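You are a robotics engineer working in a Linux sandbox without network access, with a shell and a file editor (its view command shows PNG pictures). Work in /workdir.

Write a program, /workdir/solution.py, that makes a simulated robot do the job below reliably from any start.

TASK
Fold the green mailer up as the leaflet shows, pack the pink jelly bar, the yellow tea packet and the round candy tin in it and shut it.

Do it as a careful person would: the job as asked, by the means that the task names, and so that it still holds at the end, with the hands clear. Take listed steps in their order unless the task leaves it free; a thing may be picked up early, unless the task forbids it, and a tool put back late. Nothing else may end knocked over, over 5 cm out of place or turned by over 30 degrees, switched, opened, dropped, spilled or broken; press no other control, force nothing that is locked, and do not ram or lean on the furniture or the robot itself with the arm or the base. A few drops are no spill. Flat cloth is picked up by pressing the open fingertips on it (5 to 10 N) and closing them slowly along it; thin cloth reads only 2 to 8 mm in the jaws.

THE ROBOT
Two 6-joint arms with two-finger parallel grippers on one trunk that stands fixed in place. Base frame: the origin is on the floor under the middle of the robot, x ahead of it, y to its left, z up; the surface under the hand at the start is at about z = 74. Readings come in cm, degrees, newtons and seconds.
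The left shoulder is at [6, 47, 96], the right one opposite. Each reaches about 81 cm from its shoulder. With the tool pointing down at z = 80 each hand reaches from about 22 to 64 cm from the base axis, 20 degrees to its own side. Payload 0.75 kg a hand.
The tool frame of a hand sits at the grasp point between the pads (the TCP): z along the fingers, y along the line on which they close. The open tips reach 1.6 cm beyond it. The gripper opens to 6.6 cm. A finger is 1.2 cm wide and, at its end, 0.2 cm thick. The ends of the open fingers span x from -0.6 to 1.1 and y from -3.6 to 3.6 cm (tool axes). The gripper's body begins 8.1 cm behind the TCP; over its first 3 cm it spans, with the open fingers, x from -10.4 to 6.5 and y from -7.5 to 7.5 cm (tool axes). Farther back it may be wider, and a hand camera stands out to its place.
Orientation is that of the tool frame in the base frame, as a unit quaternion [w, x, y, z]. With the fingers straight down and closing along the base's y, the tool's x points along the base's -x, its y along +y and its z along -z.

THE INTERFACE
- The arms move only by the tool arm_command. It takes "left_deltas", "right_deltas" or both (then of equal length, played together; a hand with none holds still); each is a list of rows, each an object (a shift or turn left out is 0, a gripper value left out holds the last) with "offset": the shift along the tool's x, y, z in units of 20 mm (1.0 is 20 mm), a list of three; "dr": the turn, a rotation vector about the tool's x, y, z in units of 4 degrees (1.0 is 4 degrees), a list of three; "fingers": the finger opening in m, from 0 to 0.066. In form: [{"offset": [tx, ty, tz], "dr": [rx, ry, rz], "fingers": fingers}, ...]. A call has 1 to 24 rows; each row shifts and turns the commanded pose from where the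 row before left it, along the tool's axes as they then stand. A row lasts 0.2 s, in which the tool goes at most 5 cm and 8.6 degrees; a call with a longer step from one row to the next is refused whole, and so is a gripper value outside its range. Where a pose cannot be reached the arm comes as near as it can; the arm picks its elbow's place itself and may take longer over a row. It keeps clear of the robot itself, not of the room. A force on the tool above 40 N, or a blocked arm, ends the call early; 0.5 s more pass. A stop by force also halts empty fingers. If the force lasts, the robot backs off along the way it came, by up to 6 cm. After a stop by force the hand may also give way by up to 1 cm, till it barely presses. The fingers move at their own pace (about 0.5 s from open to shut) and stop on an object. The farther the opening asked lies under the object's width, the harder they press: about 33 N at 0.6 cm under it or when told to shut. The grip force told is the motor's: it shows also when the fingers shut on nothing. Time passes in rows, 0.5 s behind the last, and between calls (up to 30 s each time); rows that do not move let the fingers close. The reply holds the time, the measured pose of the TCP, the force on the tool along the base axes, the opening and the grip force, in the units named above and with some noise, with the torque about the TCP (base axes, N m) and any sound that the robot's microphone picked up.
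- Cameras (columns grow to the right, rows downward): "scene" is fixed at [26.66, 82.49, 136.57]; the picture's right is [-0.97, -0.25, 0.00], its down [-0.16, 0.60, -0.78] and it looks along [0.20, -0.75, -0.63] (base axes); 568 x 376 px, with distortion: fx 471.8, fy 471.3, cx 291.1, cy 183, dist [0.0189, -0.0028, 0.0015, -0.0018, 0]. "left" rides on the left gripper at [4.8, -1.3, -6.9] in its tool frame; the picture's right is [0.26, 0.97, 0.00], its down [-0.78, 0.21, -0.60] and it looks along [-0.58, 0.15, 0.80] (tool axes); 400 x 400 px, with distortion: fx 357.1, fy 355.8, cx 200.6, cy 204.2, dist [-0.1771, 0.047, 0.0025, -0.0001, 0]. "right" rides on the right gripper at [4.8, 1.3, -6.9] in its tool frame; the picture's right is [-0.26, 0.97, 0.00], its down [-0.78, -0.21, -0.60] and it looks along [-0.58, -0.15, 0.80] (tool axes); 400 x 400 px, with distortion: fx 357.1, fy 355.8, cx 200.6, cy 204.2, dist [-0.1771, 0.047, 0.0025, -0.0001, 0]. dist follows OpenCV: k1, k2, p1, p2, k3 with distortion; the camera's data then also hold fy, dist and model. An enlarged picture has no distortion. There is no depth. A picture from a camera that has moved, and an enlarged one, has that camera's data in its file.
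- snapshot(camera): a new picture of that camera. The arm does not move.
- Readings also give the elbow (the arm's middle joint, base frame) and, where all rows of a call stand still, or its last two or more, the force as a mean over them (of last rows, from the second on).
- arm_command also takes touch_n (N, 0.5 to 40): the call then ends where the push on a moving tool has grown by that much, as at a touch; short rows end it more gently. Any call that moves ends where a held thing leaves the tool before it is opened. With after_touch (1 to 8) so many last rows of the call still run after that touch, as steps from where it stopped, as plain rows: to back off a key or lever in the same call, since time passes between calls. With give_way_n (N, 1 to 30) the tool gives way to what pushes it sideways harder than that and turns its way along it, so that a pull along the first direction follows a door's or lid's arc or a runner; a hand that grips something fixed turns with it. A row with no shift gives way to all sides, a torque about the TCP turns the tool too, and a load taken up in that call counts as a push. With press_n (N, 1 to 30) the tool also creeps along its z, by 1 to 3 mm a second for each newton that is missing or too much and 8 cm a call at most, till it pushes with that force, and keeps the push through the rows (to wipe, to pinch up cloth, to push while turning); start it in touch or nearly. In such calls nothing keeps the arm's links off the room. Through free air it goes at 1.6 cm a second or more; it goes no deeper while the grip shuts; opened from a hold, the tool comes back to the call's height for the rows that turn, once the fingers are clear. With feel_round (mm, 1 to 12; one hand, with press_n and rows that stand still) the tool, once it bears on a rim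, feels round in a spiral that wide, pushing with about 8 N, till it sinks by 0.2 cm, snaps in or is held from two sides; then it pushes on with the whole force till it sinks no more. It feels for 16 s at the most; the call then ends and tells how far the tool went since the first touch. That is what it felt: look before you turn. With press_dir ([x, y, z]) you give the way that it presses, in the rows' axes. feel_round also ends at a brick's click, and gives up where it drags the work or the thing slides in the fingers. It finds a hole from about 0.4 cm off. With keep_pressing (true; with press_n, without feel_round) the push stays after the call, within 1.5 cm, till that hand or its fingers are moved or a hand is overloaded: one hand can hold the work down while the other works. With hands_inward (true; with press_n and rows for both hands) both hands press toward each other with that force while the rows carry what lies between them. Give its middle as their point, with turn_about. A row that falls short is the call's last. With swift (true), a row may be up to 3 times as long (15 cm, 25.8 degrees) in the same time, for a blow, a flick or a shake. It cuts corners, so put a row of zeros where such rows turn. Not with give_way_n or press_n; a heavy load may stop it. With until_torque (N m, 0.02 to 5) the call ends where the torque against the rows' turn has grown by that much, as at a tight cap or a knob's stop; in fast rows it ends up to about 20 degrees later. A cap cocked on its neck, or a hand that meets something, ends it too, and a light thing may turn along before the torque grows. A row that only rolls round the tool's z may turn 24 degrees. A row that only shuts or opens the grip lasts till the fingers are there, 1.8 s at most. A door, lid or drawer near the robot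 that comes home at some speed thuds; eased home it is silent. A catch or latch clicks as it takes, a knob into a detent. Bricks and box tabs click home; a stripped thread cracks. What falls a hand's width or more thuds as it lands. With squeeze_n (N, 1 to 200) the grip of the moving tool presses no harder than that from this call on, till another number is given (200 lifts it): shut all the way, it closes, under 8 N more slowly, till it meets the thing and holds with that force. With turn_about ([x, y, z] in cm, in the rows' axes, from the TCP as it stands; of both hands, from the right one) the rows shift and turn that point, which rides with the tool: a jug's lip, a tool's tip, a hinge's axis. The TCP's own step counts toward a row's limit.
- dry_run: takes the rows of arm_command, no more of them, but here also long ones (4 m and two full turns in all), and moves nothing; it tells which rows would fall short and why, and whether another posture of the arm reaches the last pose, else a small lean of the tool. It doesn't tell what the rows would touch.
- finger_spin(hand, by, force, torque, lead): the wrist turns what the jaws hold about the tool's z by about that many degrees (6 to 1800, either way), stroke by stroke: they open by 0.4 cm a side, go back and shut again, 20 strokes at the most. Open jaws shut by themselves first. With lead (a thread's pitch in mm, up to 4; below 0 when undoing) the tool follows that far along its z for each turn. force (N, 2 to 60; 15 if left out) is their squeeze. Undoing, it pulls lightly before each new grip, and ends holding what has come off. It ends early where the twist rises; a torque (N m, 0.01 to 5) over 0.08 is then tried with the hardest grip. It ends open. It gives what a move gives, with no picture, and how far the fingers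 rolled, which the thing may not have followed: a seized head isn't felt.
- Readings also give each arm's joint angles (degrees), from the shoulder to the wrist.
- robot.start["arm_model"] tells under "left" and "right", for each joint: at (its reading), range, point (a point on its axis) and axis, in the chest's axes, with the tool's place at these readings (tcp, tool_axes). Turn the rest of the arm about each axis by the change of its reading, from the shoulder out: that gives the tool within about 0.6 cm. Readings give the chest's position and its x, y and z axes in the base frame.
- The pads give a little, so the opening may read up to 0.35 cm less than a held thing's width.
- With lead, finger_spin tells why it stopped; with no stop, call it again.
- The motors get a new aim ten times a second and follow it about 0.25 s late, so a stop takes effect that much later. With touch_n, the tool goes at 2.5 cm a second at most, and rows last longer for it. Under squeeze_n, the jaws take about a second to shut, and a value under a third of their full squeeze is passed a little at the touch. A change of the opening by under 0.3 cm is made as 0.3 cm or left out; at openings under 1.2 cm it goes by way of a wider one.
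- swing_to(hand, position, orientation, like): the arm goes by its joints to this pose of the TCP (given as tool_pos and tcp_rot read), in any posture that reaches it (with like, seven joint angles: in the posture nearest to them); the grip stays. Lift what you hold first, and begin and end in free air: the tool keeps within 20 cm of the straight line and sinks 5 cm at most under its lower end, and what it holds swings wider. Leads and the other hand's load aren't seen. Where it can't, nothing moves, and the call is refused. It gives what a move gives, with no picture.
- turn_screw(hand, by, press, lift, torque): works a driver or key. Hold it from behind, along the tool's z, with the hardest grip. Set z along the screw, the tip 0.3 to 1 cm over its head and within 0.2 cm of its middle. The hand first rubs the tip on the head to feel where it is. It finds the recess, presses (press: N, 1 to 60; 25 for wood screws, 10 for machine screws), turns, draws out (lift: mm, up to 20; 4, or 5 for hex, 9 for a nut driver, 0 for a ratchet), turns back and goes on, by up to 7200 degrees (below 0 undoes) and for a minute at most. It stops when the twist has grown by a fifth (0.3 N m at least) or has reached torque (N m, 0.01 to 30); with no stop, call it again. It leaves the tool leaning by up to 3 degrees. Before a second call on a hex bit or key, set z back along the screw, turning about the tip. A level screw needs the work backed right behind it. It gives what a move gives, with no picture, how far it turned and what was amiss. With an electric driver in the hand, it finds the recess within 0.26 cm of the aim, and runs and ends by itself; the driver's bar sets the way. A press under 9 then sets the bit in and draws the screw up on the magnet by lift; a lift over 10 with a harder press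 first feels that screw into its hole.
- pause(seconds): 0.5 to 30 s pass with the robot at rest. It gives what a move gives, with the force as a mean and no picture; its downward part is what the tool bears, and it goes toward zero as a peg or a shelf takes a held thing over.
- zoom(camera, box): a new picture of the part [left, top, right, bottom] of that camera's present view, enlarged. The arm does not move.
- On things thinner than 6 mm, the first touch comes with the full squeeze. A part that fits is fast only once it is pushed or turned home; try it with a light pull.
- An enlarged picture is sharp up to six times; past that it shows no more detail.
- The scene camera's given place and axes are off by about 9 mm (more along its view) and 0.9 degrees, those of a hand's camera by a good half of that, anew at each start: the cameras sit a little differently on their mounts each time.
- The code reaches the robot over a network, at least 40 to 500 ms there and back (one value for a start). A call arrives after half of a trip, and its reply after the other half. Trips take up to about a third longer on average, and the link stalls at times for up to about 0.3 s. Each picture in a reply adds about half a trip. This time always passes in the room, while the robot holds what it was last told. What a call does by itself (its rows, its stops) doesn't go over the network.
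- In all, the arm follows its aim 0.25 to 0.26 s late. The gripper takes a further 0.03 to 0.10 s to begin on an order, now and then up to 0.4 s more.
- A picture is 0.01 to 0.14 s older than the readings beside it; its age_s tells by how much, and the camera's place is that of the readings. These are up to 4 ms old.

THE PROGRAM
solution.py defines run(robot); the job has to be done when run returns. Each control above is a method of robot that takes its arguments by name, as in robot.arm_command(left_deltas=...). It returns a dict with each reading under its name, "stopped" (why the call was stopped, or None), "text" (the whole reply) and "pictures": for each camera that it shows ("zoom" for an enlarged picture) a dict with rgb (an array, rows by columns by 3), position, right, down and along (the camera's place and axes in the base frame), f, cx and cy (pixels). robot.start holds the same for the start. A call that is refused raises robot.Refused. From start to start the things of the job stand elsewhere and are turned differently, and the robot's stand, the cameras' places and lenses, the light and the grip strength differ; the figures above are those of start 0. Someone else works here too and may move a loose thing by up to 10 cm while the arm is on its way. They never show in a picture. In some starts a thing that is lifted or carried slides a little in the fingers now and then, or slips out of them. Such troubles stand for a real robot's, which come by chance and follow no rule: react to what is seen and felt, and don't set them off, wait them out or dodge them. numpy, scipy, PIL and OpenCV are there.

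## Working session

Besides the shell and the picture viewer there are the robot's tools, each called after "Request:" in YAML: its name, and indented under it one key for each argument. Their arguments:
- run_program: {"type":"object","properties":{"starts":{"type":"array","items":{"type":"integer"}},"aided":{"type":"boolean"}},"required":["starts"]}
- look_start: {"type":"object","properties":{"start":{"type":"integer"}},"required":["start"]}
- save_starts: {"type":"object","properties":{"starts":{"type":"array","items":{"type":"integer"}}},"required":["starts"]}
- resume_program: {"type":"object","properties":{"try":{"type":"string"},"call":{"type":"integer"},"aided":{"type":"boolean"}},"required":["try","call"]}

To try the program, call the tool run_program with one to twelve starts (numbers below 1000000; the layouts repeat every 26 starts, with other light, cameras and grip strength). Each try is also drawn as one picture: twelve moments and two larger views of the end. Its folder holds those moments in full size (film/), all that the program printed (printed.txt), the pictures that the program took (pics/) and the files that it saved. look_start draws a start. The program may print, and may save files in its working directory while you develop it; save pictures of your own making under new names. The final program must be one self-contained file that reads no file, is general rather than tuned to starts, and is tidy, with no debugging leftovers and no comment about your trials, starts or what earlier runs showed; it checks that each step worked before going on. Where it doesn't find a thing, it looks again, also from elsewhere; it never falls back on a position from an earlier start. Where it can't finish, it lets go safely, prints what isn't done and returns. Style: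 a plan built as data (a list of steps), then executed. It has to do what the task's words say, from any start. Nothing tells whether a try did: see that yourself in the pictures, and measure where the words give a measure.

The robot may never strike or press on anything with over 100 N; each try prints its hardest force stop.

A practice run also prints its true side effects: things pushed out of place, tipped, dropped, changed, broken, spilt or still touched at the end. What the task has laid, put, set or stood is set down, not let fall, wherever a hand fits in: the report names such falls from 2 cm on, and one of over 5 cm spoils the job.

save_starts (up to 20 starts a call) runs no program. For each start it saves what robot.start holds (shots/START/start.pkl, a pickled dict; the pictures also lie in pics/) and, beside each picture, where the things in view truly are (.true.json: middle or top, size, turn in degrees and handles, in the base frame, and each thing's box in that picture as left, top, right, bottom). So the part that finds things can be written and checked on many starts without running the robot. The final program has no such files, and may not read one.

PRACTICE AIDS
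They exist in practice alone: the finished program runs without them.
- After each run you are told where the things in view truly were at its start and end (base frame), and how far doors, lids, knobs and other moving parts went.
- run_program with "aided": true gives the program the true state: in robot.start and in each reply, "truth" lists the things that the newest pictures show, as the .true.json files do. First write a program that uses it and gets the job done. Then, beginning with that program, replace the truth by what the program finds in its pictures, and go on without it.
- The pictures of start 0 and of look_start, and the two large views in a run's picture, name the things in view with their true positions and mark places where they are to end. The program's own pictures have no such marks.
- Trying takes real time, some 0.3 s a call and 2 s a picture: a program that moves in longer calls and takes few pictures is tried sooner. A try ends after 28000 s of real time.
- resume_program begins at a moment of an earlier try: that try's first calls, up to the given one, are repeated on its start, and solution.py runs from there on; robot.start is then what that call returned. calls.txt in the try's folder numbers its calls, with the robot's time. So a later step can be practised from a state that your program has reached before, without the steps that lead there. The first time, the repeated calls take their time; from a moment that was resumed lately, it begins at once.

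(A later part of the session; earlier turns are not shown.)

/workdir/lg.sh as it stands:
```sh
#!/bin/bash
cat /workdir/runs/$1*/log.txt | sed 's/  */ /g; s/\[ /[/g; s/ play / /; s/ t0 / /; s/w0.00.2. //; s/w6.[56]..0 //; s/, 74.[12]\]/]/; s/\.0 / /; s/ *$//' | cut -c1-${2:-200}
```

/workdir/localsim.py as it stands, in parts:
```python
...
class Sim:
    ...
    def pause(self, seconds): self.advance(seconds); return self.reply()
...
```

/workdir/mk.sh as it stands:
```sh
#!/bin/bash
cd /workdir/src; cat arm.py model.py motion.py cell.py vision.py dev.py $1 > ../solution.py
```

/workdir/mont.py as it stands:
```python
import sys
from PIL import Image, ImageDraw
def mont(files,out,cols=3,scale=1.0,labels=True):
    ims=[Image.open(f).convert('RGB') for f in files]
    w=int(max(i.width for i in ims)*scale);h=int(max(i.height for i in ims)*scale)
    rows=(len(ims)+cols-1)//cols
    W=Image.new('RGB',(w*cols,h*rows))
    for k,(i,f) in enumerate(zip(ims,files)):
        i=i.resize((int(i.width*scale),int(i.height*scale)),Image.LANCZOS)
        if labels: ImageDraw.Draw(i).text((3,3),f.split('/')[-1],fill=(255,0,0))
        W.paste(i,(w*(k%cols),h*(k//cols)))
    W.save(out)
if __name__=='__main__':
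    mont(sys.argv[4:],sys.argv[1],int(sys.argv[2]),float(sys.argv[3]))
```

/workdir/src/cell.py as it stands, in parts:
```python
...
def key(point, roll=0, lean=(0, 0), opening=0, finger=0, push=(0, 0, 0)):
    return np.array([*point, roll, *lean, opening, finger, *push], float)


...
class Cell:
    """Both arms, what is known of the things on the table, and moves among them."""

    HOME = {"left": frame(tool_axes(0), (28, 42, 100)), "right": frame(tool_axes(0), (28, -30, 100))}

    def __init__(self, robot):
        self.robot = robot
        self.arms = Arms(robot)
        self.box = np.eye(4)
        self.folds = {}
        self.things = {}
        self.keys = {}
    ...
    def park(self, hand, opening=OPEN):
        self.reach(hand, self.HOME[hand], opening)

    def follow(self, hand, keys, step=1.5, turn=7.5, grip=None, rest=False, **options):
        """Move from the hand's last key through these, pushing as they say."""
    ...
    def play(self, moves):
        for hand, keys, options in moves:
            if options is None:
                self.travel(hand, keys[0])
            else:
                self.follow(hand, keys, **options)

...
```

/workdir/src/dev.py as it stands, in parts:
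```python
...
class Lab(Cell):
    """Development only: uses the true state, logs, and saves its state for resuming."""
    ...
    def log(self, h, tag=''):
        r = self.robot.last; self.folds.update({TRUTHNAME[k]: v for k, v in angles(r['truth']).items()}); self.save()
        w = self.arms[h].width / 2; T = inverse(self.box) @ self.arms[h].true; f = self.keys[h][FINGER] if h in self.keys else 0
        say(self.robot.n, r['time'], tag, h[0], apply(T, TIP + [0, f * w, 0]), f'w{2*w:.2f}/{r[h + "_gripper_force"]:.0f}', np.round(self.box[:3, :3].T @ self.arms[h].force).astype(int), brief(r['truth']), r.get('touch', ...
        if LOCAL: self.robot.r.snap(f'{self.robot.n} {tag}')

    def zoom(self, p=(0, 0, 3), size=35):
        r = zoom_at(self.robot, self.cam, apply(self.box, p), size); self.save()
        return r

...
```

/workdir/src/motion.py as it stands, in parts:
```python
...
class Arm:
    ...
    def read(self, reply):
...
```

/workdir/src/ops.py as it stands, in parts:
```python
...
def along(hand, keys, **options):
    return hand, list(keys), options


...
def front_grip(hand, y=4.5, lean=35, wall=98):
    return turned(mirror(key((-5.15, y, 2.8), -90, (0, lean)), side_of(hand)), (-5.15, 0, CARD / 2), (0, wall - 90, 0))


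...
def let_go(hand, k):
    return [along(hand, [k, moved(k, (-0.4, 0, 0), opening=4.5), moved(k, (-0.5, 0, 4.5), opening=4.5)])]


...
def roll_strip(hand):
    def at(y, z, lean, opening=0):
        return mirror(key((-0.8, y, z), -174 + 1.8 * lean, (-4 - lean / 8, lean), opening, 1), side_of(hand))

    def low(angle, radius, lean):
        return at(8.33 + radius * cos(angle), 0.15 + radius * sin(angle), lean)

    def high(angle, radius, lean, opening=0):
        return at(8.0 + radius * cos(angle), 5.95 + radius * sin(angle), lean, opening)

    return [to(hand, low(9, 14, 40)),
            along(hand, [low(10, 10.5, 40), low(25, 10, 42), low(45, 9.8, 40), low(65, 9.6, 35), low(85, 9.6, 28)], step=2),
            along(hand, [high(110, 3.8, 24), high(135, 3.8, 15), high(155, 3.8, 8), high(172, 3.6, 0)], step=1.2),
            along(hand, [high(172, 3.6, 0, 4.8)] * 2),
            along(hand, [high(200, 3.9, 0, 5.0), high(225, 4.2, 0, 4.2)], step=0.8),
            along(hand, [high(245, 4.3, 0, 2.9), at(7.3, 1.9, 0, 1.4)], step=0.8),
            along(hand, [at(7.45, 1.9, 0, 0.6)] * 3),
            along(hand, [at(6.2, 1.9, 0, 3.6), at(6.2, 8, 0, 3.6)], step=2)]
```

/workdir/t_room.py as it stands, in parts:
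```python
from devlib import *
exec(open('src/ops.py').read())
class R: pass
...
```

Request:
resume_program:
  try: "031_start6"
  call: 62
  aided: true

```text
start 6: the program crashed; ended at 254 s after 42 calls; force stops 1, the hardest at 40 N; side effects: gift front is still touched; gift left roll is still touched; gift left inner is still touched; picture: runs/032_start6/film.png
truly, at the start (base frame, cm): green mailer middle [32.1, 3.1, 74.1], turned -98.0 degrees; pink jelly bar middle [38.9, -23.8, 75.8], turned -78.0 degrees; green mailer inside top [32.5, 3.0, 74.3], turned -98.0 degrees; yellow tea packet middle [46.3, -22.3, 75.8], turned -78.0 degrees; round candy tin middle [30.6, -25.5, 75.8], turned -78.0 degrees; preserves board middle [38.3, -24.0, 74.4], turned -78.0 degrees; green mailer back wall middle [40.1, 2.0, 74.1], turned to -0.0 degrees (shut 90.0, open 0.0); green mailer left back ear middle [41.3, 12.1, 74.1], turned to 0.0 degrees (shut 90.0, open 0.0); green mailer front wall middle [24.2, 4.2, 74.1], turned to -0.0 degrees (shut 90.0, open 0.0); green mailer left outer wall middle [33.6, 14.2, 74.1], turned to -0.0 degrees (shut 90.0, open 0.0); green mailer right inner wall middle [29.7, -14.4, 74.1], turned to -0.0 degrees (shut 90.0, open 0.0); green mailer right back ear middle [38.5, -8.1, 74.1], turned to 0.0 degrees (shut 90.0, open 0.0); green mailer right outer wall middle [30.6, -8.1, 74.1], turned to -0.0 degrees (shut 90.0, open 0.0); green mailer lid middle [47.9, 0.9, 74.1], turned to -0.0 degrees (shut 90.0, open 0.0); green mailer left wall top middle [34.1, 17.4, 74.1], turned to -0.0 degrees (shut 90.0, open 0.0); green mailer left front ear middle [25.7, 14.3, 74.1], turned to -0.0 degrees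 (shut 90.0, open 0.0)
truly, at the end (base frame, cm): green mailer middle [44.7, 14.3, 74.2], turned -98.0 degrees; pink jelly bar middle [38.9, -23.8, 75.8], turned -78.0 degrees; green mailer inside top [45.1, 14.3, 74.3], turned -98.0 degrees; yellow tea packet middle [46.3, -22.3, 75.8], turned -78.0 degrees; round candy tin middle [30.6, -25.5, 75.8], turned -78.0 degrees; green mailer left inner wall middle [45.4, 19.8, 80.2], turned to 15.7 degrees (shut 90.0, open 0.0); green mailer left wall top middle [45.8, 22.9, 80.0], turned to 78.9 degrees (shut 90.0, open 0.0); green mailer right front ear middle [37.6, 5.0, 76.9], turned to -6.4 degrees (shut 90.0, open 0.0); green mailer left front ear middle [42.5, 22.8, 77.2], turned to 88.1 degrees (shut 90.0, open 0.0); green mailer left outer wall middle [45.8, 22.9, 77.1], turned to 83.8 degrees (shut 90.0, open 0.0); green mailer front wall middle [39.2, 15.1, 77.0], turned to 82.2 degrees (shut 90.0, open 0.0); green mailer left back ear middle [50.2, 21.5, 77.7], turned to 93.3 degrees (shut 90.0, open 0.0); green mailer right outer wall middle [43.2, 3.2, 74.2], turned to 0.6 degrees (shut 90.0, open 0.0); green mailer right wall top middle [42.7, 0.0, 74.2], turned to -0.5 degrees (shut 90.0, open 0.0); green mailer back wall middle [51.2, 13.5, 76.7], turned to 61.0 degrees (shut 90.0, open 0.0); green mailer left lid wing middle [55.7, 22.2, 83.9], turned to 10.5 degrees (shut 90.0, open 0.0)
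truly, parts that move: green mailer back wall turns from 90 (shut) to 0 (open) degrees: -0 at the start, -0 to 116.6 on the way, 61 at the end; green mailer left back ear turns from 90 (shut) to 0 (open) degrees: 0 at the start, -2.7 to 153.3 on the way, 93.3 at the end; green mailer front wall turns from 90 (shut) to 0 (open) degrees: -0 at the start, -0 to 105.9 on the way, 82.2 at the end; green mailer left outer wall turns from 90 (shut) to 0 (open) degrees: -0 at the start, -0 to 91 on the way, 83.8 at the end; green mailer right inner wall turns from 90 (shut) to 0 (open) degrees: -0 at the start, -0 to 1.1 on the way, 0.4 at the end; green mailer right back ear turns from 90 (shut) to 0 (open) degrees: 0 at the start, -2.7 to 0.6 on the way, -0.9 at the end; green mailer right outer wall turns from 90 (shut) to 0 (open) degrees: -0 at the start, -0.1 to 1.4 on the way, 0.6 at the end; green mailer lid turns from 90 (shut) to 0 (open) degrees: -0 at the start, -0 to 15.9 on the way, 1.7 at the end
Traceback (most recent call last):
  File "solution.py", line 1112, in run
    c.play(roll_strip('left')); c.park('left'); c.play(let_go('right', G)); c.zoom()
    ~~~~~~^^^^^^^^^^^^^^^^^^^^
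  File "solution.py", line 598, in play
    self.follow(hand, keys, **options)
    ~~~~~~~~~~~^^^^^^^^^^^^^^^^^^^^^^^
  File "solution.py", line 945, in follow
    try: super().follow(hand, keys, *a, **kw)
         ~~~~~~~~~~~~~~^^^^^^^^^^^^^^^^^^^^^^
  File "solution.py", line 589, in follow
    self.arms.play({hand: [self.box @ key_pose(k) for k in rows]},
    ~~~~~~~~~~~~~~^^^^^^^^^^^^^^^^^^^^^^^^^^^^^^^^^^^^^^^^^^^^^^^^
  File "solution.py", line 421, in play
    raise Stopped(reply["stopped"] or "a hand fell short")
<run_path>.Stopped: stopped in row 6 (left hand): the force on the tool passed its limit at 40 N (the readings are from after the stop); the commanded pose is now the measured one
```

```bash
cd /workdir && ./lg.sh 032 220 | grep -v ' to \| park '; ls runs/032_start6 runs/032_start6/pics runs/032_start6/film
```

```text
64 147.2 r [0.21 -15.54 0.79] [2 4 13] [35.3, 17.8] -100 fw=79 lfe=-10 llw=11 rfe=-10
66 152.3 l [14.82 3.76 8.07] [17 -2 -9] [35.3, 17.8, 74.5] -100 t2 bw=44 fw=78 llw=11 rfe=-10 riw=1
67 155.8 l [-0.92 3.87 11.12] [12 0 -10] [35.3, 17.8] -100 bw=117 fw=78 lfe=-10 llw=11 l=5 rfe=-10 riw=1
68 157.1 l [-4.28 3.91 8.66] [6 -1 6] [35.3, 17.8] -100 fw=78 lfe=-10 llw=11 l=8 rfe=-10 riw=1
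69 158 l [-5.1 3.89 7.45] [6 -2 6] [35.3, 17.8] -100.0 fw=78 lbe=-3 lfe=-10 llw=11 l=16 rbe=-3 rfe=-10 riw=1
70 161.5 l [10.32 14.77 11.78] [-13 -4 4] [35.3, 17.8] -100 llw=11 l=3 rfe=-10
71 163.4 r [0.13 -15.65 2.17] [3 10 -11] [35.2, 17.7] -100 llw=11 l=3 rfe=-10
74 174.8 r [-5.52 -5.57 2.75] w0.19/33 [-1 -6 6] [35.5, 17.7] -100 bw=67 fw=82 lfe=-10 l=2 rfe=-9
75 177.5 dragged r [-5.5 -5.53 2.77] w0.19/33 [-5 -5 3] [40.3, 17.9] -85 bw=67 fw=82 lfe=-10 l=2 rfe=-9
77 184.1 l [2.18 8.68 1.79] [11 0 -10] [40.3, 18.0] -85 t1 bw=78 fw=82 lbe=87 lfe=-10 llw=11 rfe=-9
78 185.6 l [2.9 5.44 1.93] [-8 7 7] [40.4, 17.9] -86 t1 bw=64 fw=82 lbe=139 lfe=-10 llw=11 l=2 rfe=-9
79 186.5 l [3.68 4.81 1.73] [-9 6 5] [40.5, 17.9] -86 t1 bw=62 fw=82 lbe=153 lfe=-10 llw=11 l=2 rfe=-8
80 188.2 l [0.38 10.25 2.15] [9 -5 -10] [40.4, 17.9] -86 t1 bw=62 fw=82 lbe=78 lfe=-10 llw=11 rfe=-8
82 193.5 l [-2.18 8.61 2.33] [-9 5 6] [40.9, 17.7] -86 bw=62 fw=82 lbe=78 lfe=84 llw=11 rfe=-6
83 195 l [-2.95 5.74 2.32] [8 0 -6] [40.6, 17.8] -86.0 bw=62 fw=82 lbe=78 lfe=138 llw=11 rfe=-6
84 195.9 l [-3.51 5.19 2.2 ] [10 -2 -6] [40.6, 17.8] -86 bw=62 fw=82 lbe=78 lfe=150 llw=11 rfe=-6
85 197.5 l [-1.56 10.2 2.25] [8 -3 -8] [40.5, 17.9] -86 bw=62 fw=82 lbe=78 lfe=76 llw=11 rfe=-6
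86 199.8 r [-5.9 -5.58 6.59] w4.49/0 [13 15 -9] [40.5, 17.9] -86 bw=62 fw=79 lbe=78 lfe=76 llw=11 rfe=-6
90 212.7 l [-5.37 -0. 2.76] w0.19/33 [1 0 1] [40.5, 17.8] -86 bw=61 fw=88 lbe=78 lfe=76 l=2 rfe=-6
91 215.3 dragged l [-5.37 0.09 2.86] w0.19/33 [-9 11 3] [42.0, 13.1] -90 t1 bw=61 fw=88 lbe=78 lfe=76 l=2 rfe=-6
92 218.4 l [-5.24 5.53 8.42] w0.19/33 [3 -2 5] [42.4, 16.5, 80.8] -92 t53 bw=61 fw=86 lbe=78 lfe=83 low=52 lwt=1 l=2 rfe=-6
93 220.9 l [-5.29 -0.1 2.9 ] w0.19/33 [-9 12 5] [42.1, 12.9, 74.3] -90 t1 bw=61 fw=88 lbe=78 lfe=76 low=19 lwt=1 l=2 rfe=-6 row=1
94 223.3 dragged l [-5.5 -0.22 2.85] w0.19/33 [-4 4 1] [43.8, 14.8] -96 t1 bw=61 fw=88 lbe=78 lfe=76 low=19 lwt=1 l=2 rfe=-6 row=1
95 225.6 l [-5.88 -0.07 7.07] w4.49/0 [0 2 -9] [43.8, 14.8] -96 bw=61 fw=79 lbe=78 lfe=76 llw=11 low=19 lwt=1 l=2 rfe=-6
99 239 r [-5.52 -5.55 2.69] w0.19/33 [-4 -6 4] [44.0, 14.8] -96.0 bw=61 fw=82 lbe=78 lfe=76 low=19 lwt=1 l=2 rfe=-6
101 247.4 l [-0.98 9.22 9.23] [0 2 -8] [44.3, 14.6] -97 bw=61 fw=82 lbe=86 lfe=88 liw=6 llw=10 low=83 lwt=7 rfe=-6
102 250.3 l [-0.66 4.36 6.61] [-10 8 4] [44.3, 14.6] -97 bw=61 fw=82 lbe=96 lfe=95 liw=22 llw=10 low=91 lwt=64 l=2 rfe=-6
103 251.8 l [-0.9 4.15 6.6 ] w4.85/0 [15 -9 -2] [44.2, 14.7] -96 bw=61 fw=82 lbe=83 lfe=87 liw=18 llw=10 low=78 lwt=80 rfe=-6
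104 253.8 STOP stopped in row 6 (left hand): the force on the tool passed its limit at 40 N (the readings are from after the stop); the commanded pose is now the measured one l [-0.27 3.96 6.46] w4.20/1 [-3 2 2] [44.7, 1
: [21.31, -24.72, 110.29]
left joints allow a turn about the tool's z of: [30.0, -310.0]
chest position: [-0.01, -0.01, 96.0]
chest axes: [[1.0, 0.0, 0.0001], [0.0, 1.0, 0.0001], [-0.0001, -0.0001, 1.0]]
stops so far: 1, the hardest at 40 N
stopped in row 6 (left hand): the force on the tool passed its limit at 40 N (the readings are from after the stop); the commanded pose is now the measured one
runs/032_start6:
calls.txt
film
film.png
log.txt
pics
printed.txt
solution.py
state.pkl
text.txt

runs/032_start6/film:
00_86s.png
01_98s.png
02_105s.png
03_118s.png
04_133s.png
05_150s.png
06_158s.png
07_178s.png
08_200s.png
09_226s.png
10_239s.png
11_254s.png

runs/032_start6/pics:
119_zoom.json
119_zoom.png
130_zoom.json
130_zoom.png
```

View /workdir/runs/032_start6/film.png

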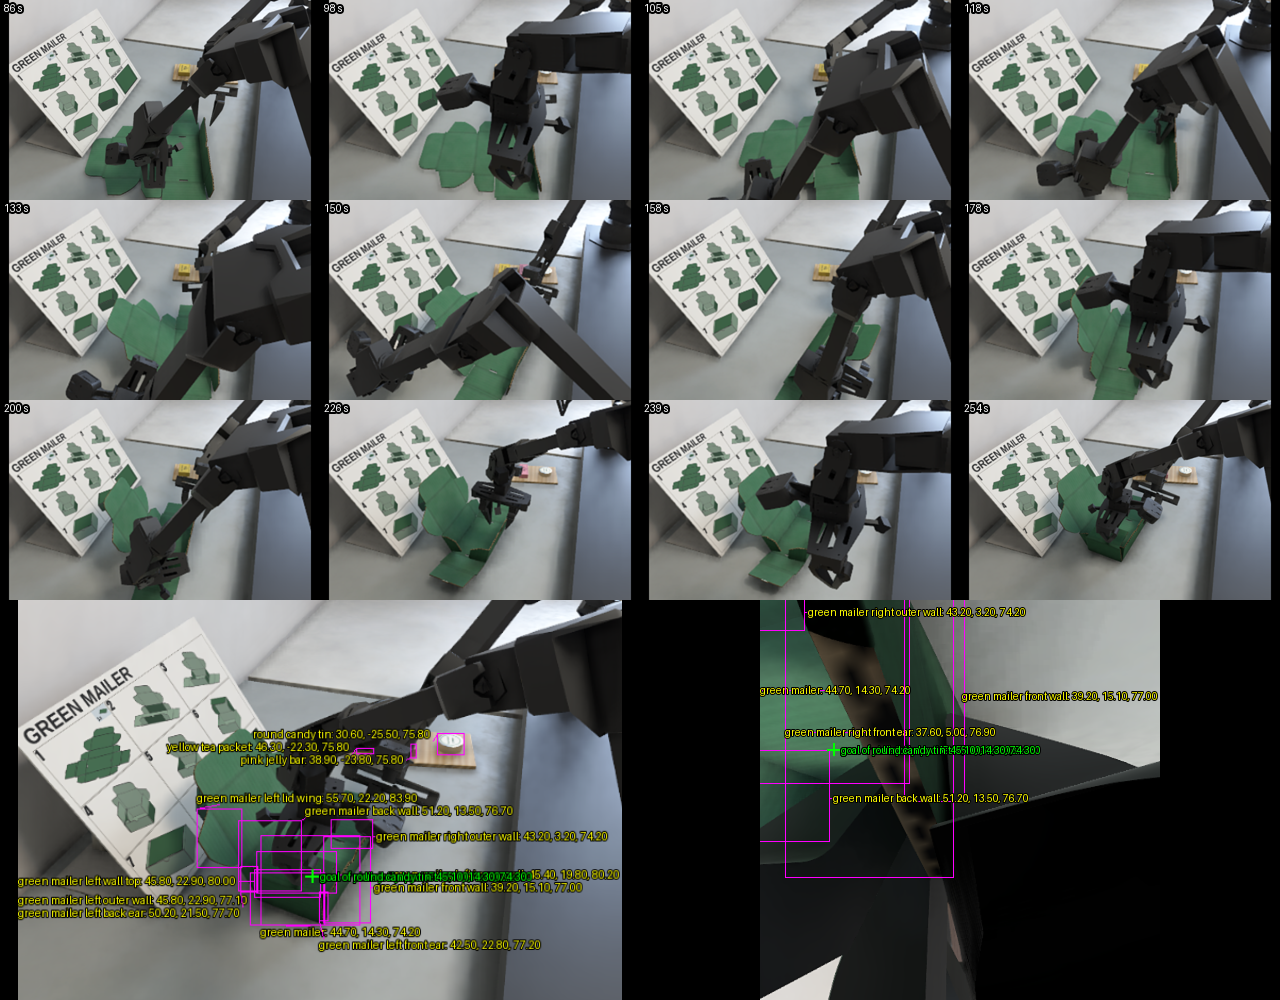

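```bash
cd /workdir && cat src/model.py && python3 mont.py v/a.png 2 1.0 runs/032_start6/pics/119_zoom.png runs/032_start6/pics/130_zoom.png runs/032_start6/film/10_239s.png runs/032_start6/film/11_254s.png
```

```text
# The mailer's frame: origin on the table under the middle of its floor, x toward the lid, y to the left.
CARD = 0.3


def mirrored(half):
    return half + [(x, -y) for x, y in reversed(half)]


def mailer_panels():
    """name -> (parent, a point of the crease, the direction away from it, outline) in the flat blank."""
    notch = [(-10.95 + np.cos(a), np.sin(a)) for a in np.linspace(np.pi / 2, 0.2, 5)]
    corner = [(23.9 + 2 * np.cos(a), 4.7 + 2 * np.sin(a)) for a in np.linspace(0, np.pi / 2, 6)]
    ear = [(5.35, 8.0), (10.55, 8.0), (10.4, 10.2), (8.95, 12.5), (5.75, 12.5), (5.35, 12.1)]
    wing = [(11.15, 7.2), (20.0, 7.2), (18.3, 11.85), (15.2, 11.85), (13.6, 10.85), (12.3, 9.7), (11.5, 8.5)]
    panels = {
        "floor": (None, (0, 0), (0, 0), mirrored([(5.15, 8.33), (-5.15, 8.33)])),
        "front": ("floor", (-5.15, 0), (-1, 0), mirrored([(-5.15, 8.0), (-10.95, 8.0)] + notch)),
        "back": ("floor", (5.15, 0), (1, 0), mirrored([(10.95, 8.0), (5.15, 8.0)])),
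        "lid": ("back", (10.95, 0), (1, 0), mirrored([(20.8, 7.2), (10.95, 7.2)])),
        "flap": ("lid", (20.8, 0), (1, 0), mirrored(corner + [(20.8, 6.7)])),
    }
    for side, s in (("left", 1), ("right", -1)):
        for name, parent, crease, outline in (
                ("front ear", "front", 8.0, [(-x, y) for x, y in ear]),
                ("back ear", "back", 8.0, ear),
                ("wing", "lid", 7.2, wing),
                ("outer", "floor", 8.33, [(-5.2, 8.33), (5.2, 8.33), (5.2, 14.13), (-5.2, 14.13)]),
                ("top", side + " outer", 14.13, [(-4.8, 14.13), (4.8, 14.13), (4.8, 14.79), (-4.8, 14.79)]),
                ("inner", side + " top", 14.79, [(-4.8, 14.79), (4.8, 14.79), (4.5, 20.25), (-4.5, 20.25)])):
            panels[f"{side} {name}"] = (parent, (0, s * crease), (0, s), [(x, s * y) for x, y in outline])
    return panels


PANELS = mailer_panels()
NAMES = list(PANELS)
SLOTS = [[(x, s * y) for x, y in ((-1.05, 7.3), (1.05, 7.3), (1.05, 7.75), (-1.05, 7.75))] for s in (1, -1)]
GRID, GRID_ORIGIN = 40, np.array([-12.0, -22.0])


def panel_chart():
    """The flat blank as a raster of panel numbers (-1: no card)."""
    chart = np.full((44 * GRID, 40 * GRID), -1, np.int16)
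    shapes = [(PANELS[name][3], k) for k, name in enumerate(NAMES)] + [(slot, -1) for slot in SLOTS]
    for outline, number in shapes:
        cv2.fillPoly(chart, [np.round((np.array(outline) - GRID_ORIGIN) * GRID).astype(np.int32)], number)
    return chart


CHART = panel_chart()


def panel_at(xy):
    cell = np.round((np.nan_to_num(xy) - GRID_ORIGIN) * GRID)
    return CHART[np.clip(cell[..., 1], 0, CHART.shape[0] - 1).astype(int), np.clip(cell[..., 0], 0, CHART.shape[1] - 1).astype(int)]


def edge_samples(spacing=0.35):
    """Points on the blank's cut edges: panel number, place, outward direction."""
    found = []
    for outline, number in [(PANELS[name][3], k) for k, name in enumerate(NAMES)] + [(slot, 0) for slot in SLOTS]:
        corners = np.array(outline)
        for a, b in zip(corners, np.roll(corners, -1, axis=0)):
            count = int(round(np.linalg.norm(b - a) / spacing))
            for t in (np.arange(count) + 0.5) / max(count, 1):
                point, normal = a + (b - a) * t, unit([b[1] - a[1], a[0] - b[0]])
                for outward in (normal, -normal):
                    if panel_at(point + 0.07 * outward) < 0 and panel_at(point - 0.07 * outward) == number:
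                        found.append([number, *point, *outward])
    found = np.array(found)
    return found[:, 0].astype(int), found[:, 1:3], found[:, 3:5]


EDGE_PANEL, EDGE_POINT, EDGE_OUT = edge_samples()


def panel_frames(folds, base=np.eye(4)):
    """For each panel, the transform from the flat blank to its place with these folds (degrees)."""
    frames = {"floor": base}
    for name, (parent, crease, away, _) in PANELS.items():
        if parent:
            R = rot(np.array([away[1], -away[0], 0.0]) * np.radians(folds.get(name, 0.0)))
            pivot = np.array([*crease, CARD / 2])
            frames[name] = frames[parent] @ frame(R, pivot - R @ pivot)
    return frames


def cast(frames, origin, rays):
    """For each ray: how far (in ray lengths) it goes before it meets card, and whether that is a green face."""
    depth, green = np.full(len(rays), np.inf), np.zeros(len(rays), bool)
    for number, name in enumerate(NAMES):
        T = frames[name]
        o, d = T[:3, :3].T @ (origin - T[:3, 3]), rays @ T[:3, :3]
        rise = np.where(np.abs(d[:, 2]) < 1e-6, 1e-6, d[:, 2])
        levels = np.linspace(CARD, 0, 4) if o[2] > CARD / 2 else np.linspace(0, CARD, 4)
        for k, level in enumerate(levels):
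            t = (level - o[2]) / rise
            hit = (t > 0) & (t < depth) & (panel_at(o[:2] + t[:, None] * d[:, :2]) == number)
            depth[hit], green[hit] = t[hit], k == 0
    return depth, green


def cuboid(x, y, z):
    return np.array([[a, b, c] for a in x for b in y for c in z], float)


TIP = np.array([0.25, 0.0, 1.78])


def hand_hulls(hand, opening):
    """The gripper as convex parts (corner points in the tool's frame)."""
    half = opening / 2
    sections = [(1.78, (-0.35, 0.85), (0.0, 0.2)), (-3.6, (-2.3, 2.0), (0.4, 2.45)), (-5.3, (-2.9, 2.6), (0.55, 2.55)),
                (-7.0, (-1.9, 1.9), (0.6, 2.55))]
    finger = np.vstack([cuboid(x, (half + y[0], half + y[1]), [z]) for z, x, y in sections])
    side = -1.4 if hand == "left" else 1.4
    return [finger, finger * [1, -1, 1], cuboid((-2, 2), (-7.5, 7.5), (-6.9, -9.5)),
            cuboid((-3.6, 3.3), (-3, 3), (-8.3, -20)), cuboid((2, 6.5), (side - 1.2, side + 1.2), (-6.5, -8.8)),
            np.vstack([cuboid([x], (-2.2, 2.2), [z]) for x, z in ((-10.2, -8.1), (-11.7, -10.6), (-7.5, -13), (-3.6, -12.5), (-6.3, -10))])]


def hull_planes(points):
    return np.unique(ConvexHull(points).equations.round(4), axis=0)


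def wire(points, spacing=1.0):
    """Points along the edges of a convex body."""
    edges = {tuple(sorted(pair)) for face in ConvexHull(points).simplices for pair in combinations(face, 2)}
    return np.vstack([np.linspace(points[a], points[b], int(np.linalg.norm(points[a] - points[b]) / spacing) + 2)
                      for a, b in edges])


@lru_cache(None)
def hand_shape(hand, opening):
    """The gripper's parts as planes, its corners, and points on its edges."""
    hulls = hand_hulls(hand, opening)
    return [hull_planes(hull) for hull in hulls], np.vstack(hulls), np.vstack([wire(hull, 1.5) for hull in hulls])


def card_points(spacing=0.8):
    grid = np.stack(np.meshgrid(np.arange(-11, 26, spacing), np.arange(-21, 21, spacing)), axis=-1).reshape(-1, 2)
    flat = np.vstack([grid, EDGE_POINT[::2] - 0.1 * EDGE_OUT[::2]])
    return {name: np.insert(flat[panel_at(flat) == k], 2, CARD / 2, axis=1) for k, name in enumerate(NAMES)}


CARD_POINTS = card_points()
```

View /workdir/v/a.png

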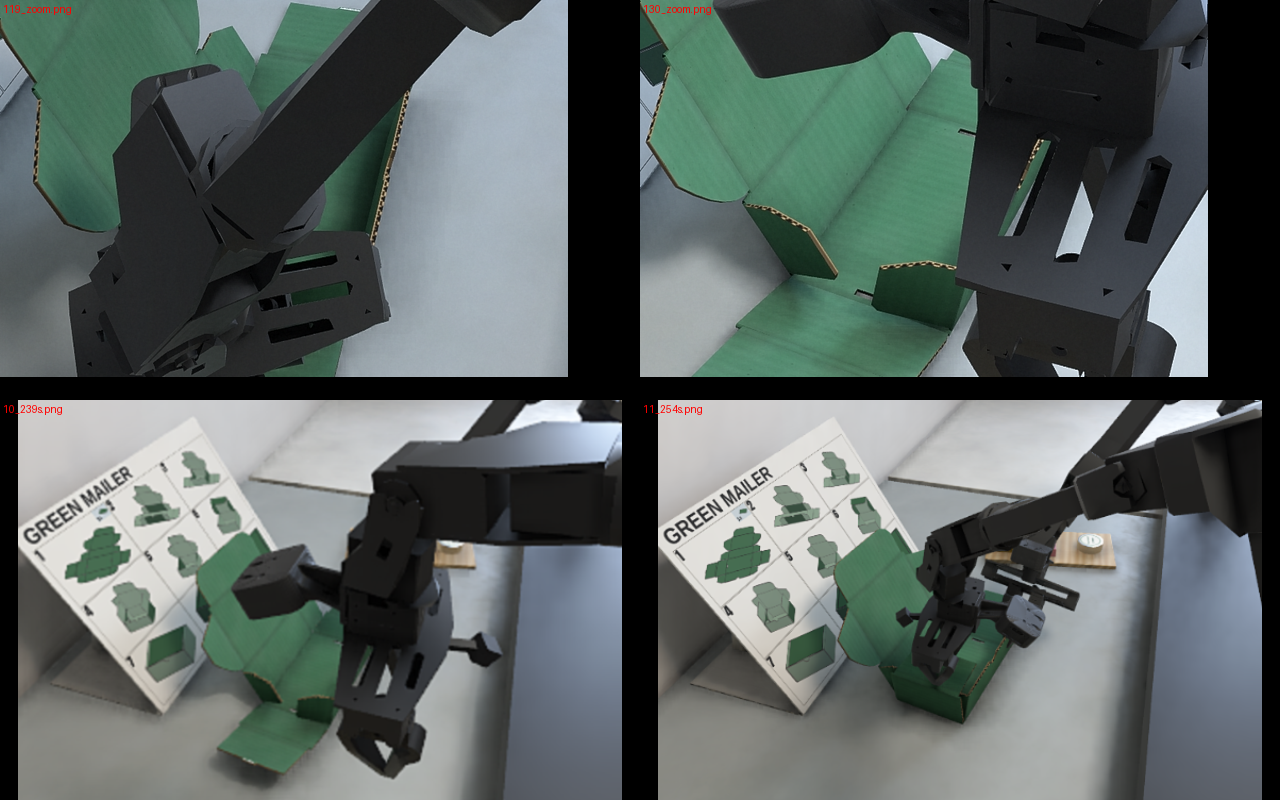

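```bash
cd /workdir && python3 - <<'E'
import re
s=open('src/ops.py').read()
s=s.replace('''            along(hand, [high(172, 3.6, 0, 4.8)] * 2),
            along(hand, [high(200, 3.9, 0, 5.0), high(225, 4.2, 0, 4.2)], step=0.8),''','''            along(hand, [high(172, 3.2, 0, 6.6)] * 3),
            along(hand, [high(195, 3.3, 0, 6.4)], step=0.8),
            along(hand, [high(210, 3.7, 0, 5.2), high(225, 4.2, 0, 4.2)], step=0.8),''')
open('src/ops.py','w').write(s)
E
cat > src/x_13.py <<'E'
def run(robot):
    c = Lab(robot, 6, ('032_start6', 102))
    G = front_grip('right', 5.5, 46, 83)
    c.play(roll_strip('left')[3:]); c.park('left'); c.play(let_go('right', G)); c.park('right'); c.zoom()
    r = c.robot.pause(seconds=1); c.log('left')
E
sed -i 's/"left": frame(tool_axes(0), (28, 42, 100))/"left": frame(tool_axes(0), (24, 52, 96))/' src/cell.py
./mk.sh "ops.py x_13.py"
```

```text
(no output)
```

Request:
resume_program:
  try: "032_start6"
  call: 102
  aided: true

```text
start 6: the program ran to its end; ended at 277 s after 12 calls; force stops 0; side effects: none; picture: runs/033_start6/film.png
truly, at the start (base frame, cm): green mailer middle [32.1, 3.1, 74.1], turned -98.0 degrees; pink jelly bar middle [38.9, -23.8, 75.8], turned -78.0 degrees; green mailer inside top [32.5, 3.0, 74.3], turned -98.0 degrees; yellow tea packet middle [46.3, -22.3, 75.8], turned -78.0 degrees; round candy tin middle [30.6, -25.5, 75.8], turned -78.0 degrees; preserves board middle [38.3, -24.0, 74.4], turned -78.0 degrees; green mailer back wall middle [40.1, 2.0, 74.1], turned to -0.0 degrees (shut 90.0, open 0.0); green mailer left back ear middle [41.3, 12.1, 74.1], turned to 0.0 degrees (shut 90.0, open 0.0); green mailer front wall middle [24.2, 4.2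, 74.1], turned to -0.0 degrees (shut 90.0, open 0.0); green mailer left outer wall middle [33.6, 14.2, 74.1], turned to -0.0 degrees (shut 90.0, open 0.0); green mailer right inner wall middle [29.7, -14.4, 74.1], turned to -0.0 degrees (shut 90.0, open 0.0); green mailer right back ear middle [38.5, -8.1, 74.1], turned to 0.0 degrees (shut 90.0, open 0.0); green mailer right outer wall middle [30.6, -8.1, 74.1], turned to -0.0 degrees (shut 90.0, open 0.0); green mailer lid middle [47.9, 0.9, 74.1], turned to -0.0 degrees (shut 90.0, open 0.0); green mailer left wall top middle [34.1, 17.4, 74.1], turned to -0.0 degrees (shut 90.0, open 0.0); green mailer left front ear middle [25.7, 14.3, 74.1], turned to -0.0 degrees (shut 90.0, open 0.0)
truly, at the end (base frame, cm): green mailer middle [44.1, 14.8, 74.1], turned -96.0 degrees; pink jelly bar middle [38.9, -23.8, 75.8], turned -78.0 degrees; green mailer inside top [44.5, 14.8, 74.3], turned -96.0 degrees; yellow tea packet middle [46.3, -22.3, 75.8], turned -78.0 degrees; round candy tin middle [30.6, -25.5, 75.8], turned -78.0 degrees; preserves board middle [38.3, -24.0, 74.4], turned -78.0 degrees; green mailer left wall top middle [45.4, 26.9, 78.9], turned to 40.1 degrees (shut 90.0, open 0.0); green mailer left inner wall middle [45.2, 24.5, 80.6], turned to 60.9 degrees (shut 90.0, open 0.0); green mailer left front ear middle [41.5, 23.7, 77.3], turned to 76.6 degrees (shut 90.0, open 0.0); green mailer left outer wall middle [45.2, 25.0, 76.4], turned to 48.9 degrees (shut 90.0, open 0.0); green mailer right inner wall middle [42.3, -2.7, 74.2], turned to 0.4 degrees (shut 90.0, open 0.0); green mailer right wall top middle [42.6, 0.4, 74.2], turned to -0.5 degrees (shut 90.0, open 0.0); green mailer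 left back ear middle [49.5, 22.8, 77.6], turned to 78.0 degrees (shut 90.0, open 0.0); green mailer right front ear middle [37.2, 5.3, 76.8], turned to -6.4 degrees (shut 90.0, open 0.0); green mailer front wall middle [38.5, 15.4, 77.0], turned to 78.8 degrees (shut 90.0, open 0.0); green mailer left lid wing middle [54.9, 23.0, 83.9], turned to 10.5 degrees (shut 90.0, open 0.0)
truly, parts that move: green mailer back wall turns from 90 (shut) to 0 (open) degrees: -0 at the start, -0 to 138 on the way, 61.8 at the end; green mailer left back ear turns from 90 (shut) to 0 (open) degrees: 0 at the start, -2.7 to 153.3 on the way, 78 at the end; green mailer front wall turns from 90 (shut) to 0 (open) degrees: -0 at the start, -0 to 88.4 on the way, 78.8 at the end; green mailer left outer wall turns from 90 (shut) to 0 (open) degrees: -0 at the start, -0 to 91 on the way, 48.9 at the end; green mailer right inner wall turns from 90 (shut) to 0 (open) degrees: -0 at the start, -0 to 0.4 on the way, 0.4 at the end; green mailer right back ear turns from 90 (shut) to 0 (open) degrees: 0 at the start, -2.7 to 0.6 on the way, -0.9 at the end; green mailer right outer wall turns from 90 (shut) to 0 (open) degrees: -0 at the start, -0.1 to 1.1 on the way, 0.6 at the end; green mailer lid turns from 90 (shut) to 0 (open) degrees: -0 at the start, -0 to 15.9 on the way, 1.6 at the end
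```

```bash
cd /workdir && ./lg.sh 033 220 ; grep -i -n 'click\|sound\|hear' runs/033*/text.txt; ls runs/033*/pics
```

```text
103 252.4 l [-0.93 4.54 6.52] [13 -9 -2] [44.2, 14.7] -96 bw=61 fw=82 lbe=83 liw=20 llw=10 low=78 lwt=79 l=2 rfe=-6
104 253.5 l [-0.86 4.46 5.23] [1 -1 9] [44.2, 14.7] -96 bw=61 fw=82 lbe=85 liw=55 llw=10 low=81 lwt=60 l=2 rfe=-6
105 255 l [-0.92 4.77 3.05] w4.22/1 [-10 5 6] [44.1, 14.7] -96.0 bw=61 fw=82 lbe=88 liw=76 llw=10 low=87 lwt=64 l=2 rfe=-6
106 256.5 l [-0.75 6.92 2.38] w1.51/17 [2 -4 16] [44.3, 14.6] -96 bw=61 fw=82 lbe=90 liw=111 llw=10 low=90 lwt=60 l=2 rfe=-6
107 257.8 l [-0.69 7.34 2.32] w1.01/28 [-15 11 10] [44.4, 14.6] -96 bw=62 fw=82 lbe=90 liw=117 llw=10 low=90 lwt=61 l=2 rfe=-6
108 259.7 l [-0.77 6.19 7.9 ] w3.63/0 [-2 0 -8] [44.1, 14.8] -96 bw=62 fw=82 lbe=78 liw=62 llw=10 low=51 lwt=40 l=2 rfe=-6
110 267.2 park l [-24.19 38.33 20.09] [7 1 -1] [44.1, 14.8] -96 bw=62 fw=82 lbe=78 liw=61 llw=10 low=49 lwt=40 l=2 rfe=-6
111 269.5 r [-6.06 -5.58 6.63] w4.54/0 [9 13 -10] [44.1, 14.8] -96 bw=62 fw=79 lbe=78 liw=61 low=49 lwt=40 l=2 rfe=-6
112 274.8 park r [-11.35 -46.37 24.27] [6 4 0] [44.1, 14.8] -96 fw=79 lbe=78 liw=61 llw=10 low=49 lwt=40 rfe=-6
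114 276.9 l [-24.25 38.32 20.09] [4 1 -4] [44.1, 14.8] -96 fw=79 lbe=78 lfe=77 liw=61 llw=10 low=49 lwt=40 rfe=-6
150_zoom.json
150_zoom.png
```

```bash
cd /workdir && cat > src/x_13.py <<'E'
def run(robot):
    c = Lab(robot, 6, ('033_start6', 105))
    G = front_grip('right', 5.5, 46, 83)
    def at(y, z, opening, push=0):
        return key((-0.3, y, z), -174, (-4, 0), opening, 1, (0, 0, -push))
    c.follow('left', [at(6.2, 3.3, 2.8), at(7.3, 3.4, 1.3)], step=0.8)
    c.follow('left', [at(7.45, 3.4, 0.8)] * 3)
    for z in (2.8, 2.2, 1.6, 1.0):
        c.follow('left', [at(7.45, z, 0.8, 8)] * 2, step=0.3)
        if 'click' in c.arms.text: break
    c.follow('left', [at(6.2, 1.9, 3.6), at(6.2, 8, 3.6)], step=2)
    c.park('left'); c.play(let_go('right', G)); c.park('right'); c.zoom()
    r = c.robot.pause(seconds=1); c.log('left')
E
./mk.sh "ops.py x_13.py"
```

```text
(no output)
```

Request:
resume_program:
  try: "033_start6"
  call: 105
  aided: true

```text
start 6: the program ran to its end; ended at 283 s after 13 calls; force stops 0; side effects: none; picture: runs/034_start6/film.png
truly, at the start (base frame, cm): green mailer middle [32.1, 3.1, 74.1], turned -98.0 degrees; pink jelly bar middle [38.9, -23.8, 75.8], turned -78.0 degrees; green mailer inside top [32.5, 3.0, 74.3], turned -98.0 degrees; yellow tea packet middle [46.3, -22.3, 75.8], turned -78.0 degrees; round candy tin middle [30.6, -25.5, 75.8], turned -78.0 degrees; preserves board middle [38.3, -24.0, 74.4], turned -78.0 degrees; green mailer back wall middle [40.1, 2.0, 74.1], turned to -0.0 degrees (shut 90.0, open 0.0); green mailer left back ear middle [41.3, 12.1, 74.1], turned to 0.0 degrees (shut 90.0, open 0.0); green mailer front wall middle [24.2, 4.2, 74.1], turned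 to -0.0 degrees (shut 90.0, open 0.0); green mailer left outer wall middle [33.6, 14.2, 74.1], turned to -0.0 degrees (shut 90.0, open 0.0); green mailer right inner wall middle [29.7, -14.4, 74.1], turned to -0.0 degrees (shut 90.0, open 0.0); green mailer right back ear middle [38.5, -8.1, 74.1], turned to 0.0 degrees (shut 90.0, open 0.0); green mailer right outer wall middle [30.6, -8.1, 74.1], turned to -0.0 degrees (shut 90.0, open 0.0); green mailer lid middle [47.9, 0.9, 74.1], turned to -0.0 degrees (shut 90.0, open 0.0); green mailer left wall top middle [34.1, 17.4, 74.1], turned to -0.0 degrees (shut 90.0, open 0.0); green mailer left front ear middle [25.7, 14.3, 74.1], turned to -0.0 degrees (shut 90.0, open 0.0)
truly, at the end (base frame, cm): green mailer middle [44.2, 14.8, 74.1], turned -96.0 degrees; pink jelly bar middle [38.9, -23.8, 75.8], turned -78.0 degrees; green mailer inside top [44.6, 14.7, 74.3], turned -96.0 degrees; yellow tea packet middle [46.3, -22.3, 75.8], turned -78.0 degrees; round candy tin middle [30.6, -25.5, 75.8], turned -78.0 degrees; preserves board middle [38.3, -24.0, 74.4], turned -78.0 degrees; green mailer left wall top middle [45.5, 26.8, 78.9], turned to 40.1 degrees (shut 90.0, open 0.0); green mailer left front ear middle [41.6, 23.6, 77.3], turned to 77.0 degrees (shut 90.0, open 0.0); green mailer left inner wall middle [45.2, 24.2, 80.3], turned to 68.0 degrees (shut 90.0, open 0.0); green mailer left outer wall middle [45.3, 24.9, 76.4], turned to 49.9 degrees (shut 90.0, open 0.0); green mailer right inner wall middle [42.3, -2.8, 74.2], turned to 0.4 degrees (shut 90.0, open 0.0); green mailer right wall top middle [42.7, 0.4, 74.2], turned to -0.5 degrees (shut 90.0, open 0.0); green mailer left back ear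 middle [49.5, 22.7, 77.6], turned to 78.1 degrees (shut 90.0, open 0.0); green mailer right front ear middle [37.2, 5.2, 76.8], turned to -6.4 degrees (shut 90.0, open 0.0); green mailer front wall middle [38.5, 15.4, 77.0], turned to 78.8 degrees (shut 90.0, open 0.0); green mailer left lid wing middle [54.7, 23.0, 84.0], turned to 10.5 degrees (shut 90.0, open 0.0)
truly, parts that move: green mailer back wall turns from 90 (shut) to 0 (open) degrees: -0 at the start, -0 to 62.9 on the way, 62.9 at the end; green mailer left back ear turns from 90 (shut) to 0 (open) degrees: 0 at the start, 0 to 95.6 on the way, 78.1 at the end; green mailer front wall turns from 90 (shut) to 0 (open) degrees: -0 at the start, -0 to 82.4 on the way, 78.8 at the end; green mailer left outer wall turns from 90 (shut) to 0 (open) degrees: -0 at the start, -0 to 91 on the way, 49.9 at the end; green mailer right inner wall turns from 90 (shut) to 0 (open) degrees: -0 at the start, -0 to 0.4 on the way, 0.4 at the end; green mailer right back ear turns from 90 (shut) to 0 (open) degrees: 0 at the start, 0 to 0 on the way, 0 at the end; green mailer right outer wall turns from 90 (shut) to 0 (open) degrees: -0 at the start, -0 to 0.6 on the way, 0.6 at the end; green mailer lid turns from 90 (shut) to 0 (open) degrees: -0 at the start, -0 to 1.7 on the way, 1.7 at the end
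```

```bash
cd /workdir && ./lg.sh 034 220 ; grep -i -n 'click\|sound\|hear' runs/034*/text.txt; ls runs/034*/pics
```

```text
106 256.5 run l [-0.69 6.75 3. ] w1.66/23 [12 -9 -8] [44.4, 14.6] -97 bw=61 fw=82 lbe=89 lfe=89 liw=109 llw=10 low=89 lwt=58 l=2 rfe=-6
107 257.8 run l [-0.69 7.05 3.01] w1.30/24 [-8 4 3] [44.5, 14.5] -97 bw=62 fw=82 lbe=90 lfe=89 liw=115 llw=10 low=90 lwt=57 l=2 rfe=-6
108 259.3 run l [-0.65 7.06 2.94] w1.28/24 [5 -3 19] [44.5, 14.5] -97 bw=62 fw=82 lbe=90 lfe=89 liw=116 llw=10 low=90 lwt=57 l=2 rfe=-6
109 260.6 run l [-0.62 7.07 2.94] w1.26/22 [-1 0 29] [44.5, 14.5] -97 bw=62 fw=82 lbe=90 lfe=89 liw=116 llw=10 low=90 lwt=57 l=2 rfe=-6
110 262.1 run l [-0.52 7.05 2.84] w1.26/22 [-8 4 32] [44.6, 14.5] -97 bw=62 fw=82 lbe=90 lfe=89 liw=115 llw=10 low=90 lwt=58 l=2 rfe=-6
111 263.6 run l [-0.34 7.05 2.44] w1.26/22 [-10 6 33] [44.6, 14.4] -97 bw=63 fw=82 lbe=90 lfe=90 liw=116 llw=10 low=90 lwt=58 l=2 rfe=-6
112 265.6 run l [-0.44 6.18 7.81] w3.63/0 [-1 0 -9] [44.2, 14.8] -96 bw=63 fw=82 lbe=78 lfe=80 liw=68 llw=10 low=51 lwt=40 l=2 rfe=-6
114 273.1 park l [-24.32 38.29 20.18] [6 3 -1] [44.2, 14.8] -96 bw=63 fw=82 lbe=78 lfe=80 liw=68 low=50 lwt=40 l=2 rfe=-6
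115 275.4 r [-5.99 -5.44 6.67] w4.54/0 [8 14 -10] [44.2, 14.8] -96 bw=63 fw=79 lbe=78 lfe=77 liw=68 low=50 lwt=40 l=2 rfe=-6
116 280.7 park r [-11.31 -46.13 24.36] [6 6 -1] [44.2, 14.8] -96 fw=79 lbe=78 lfe=77 liw=68 llw=10 low=50 lwt=40 rfe=-6
118 282.9 l [-24.36 38.26 20.16] [3 2 0] [44.2, 14.8] -96 fw=79 lbe=78 lfe=77 liw=68 llw=10 low=50 lwt=40 rfe=-6
155_zoom.json
155_zoom.png
```

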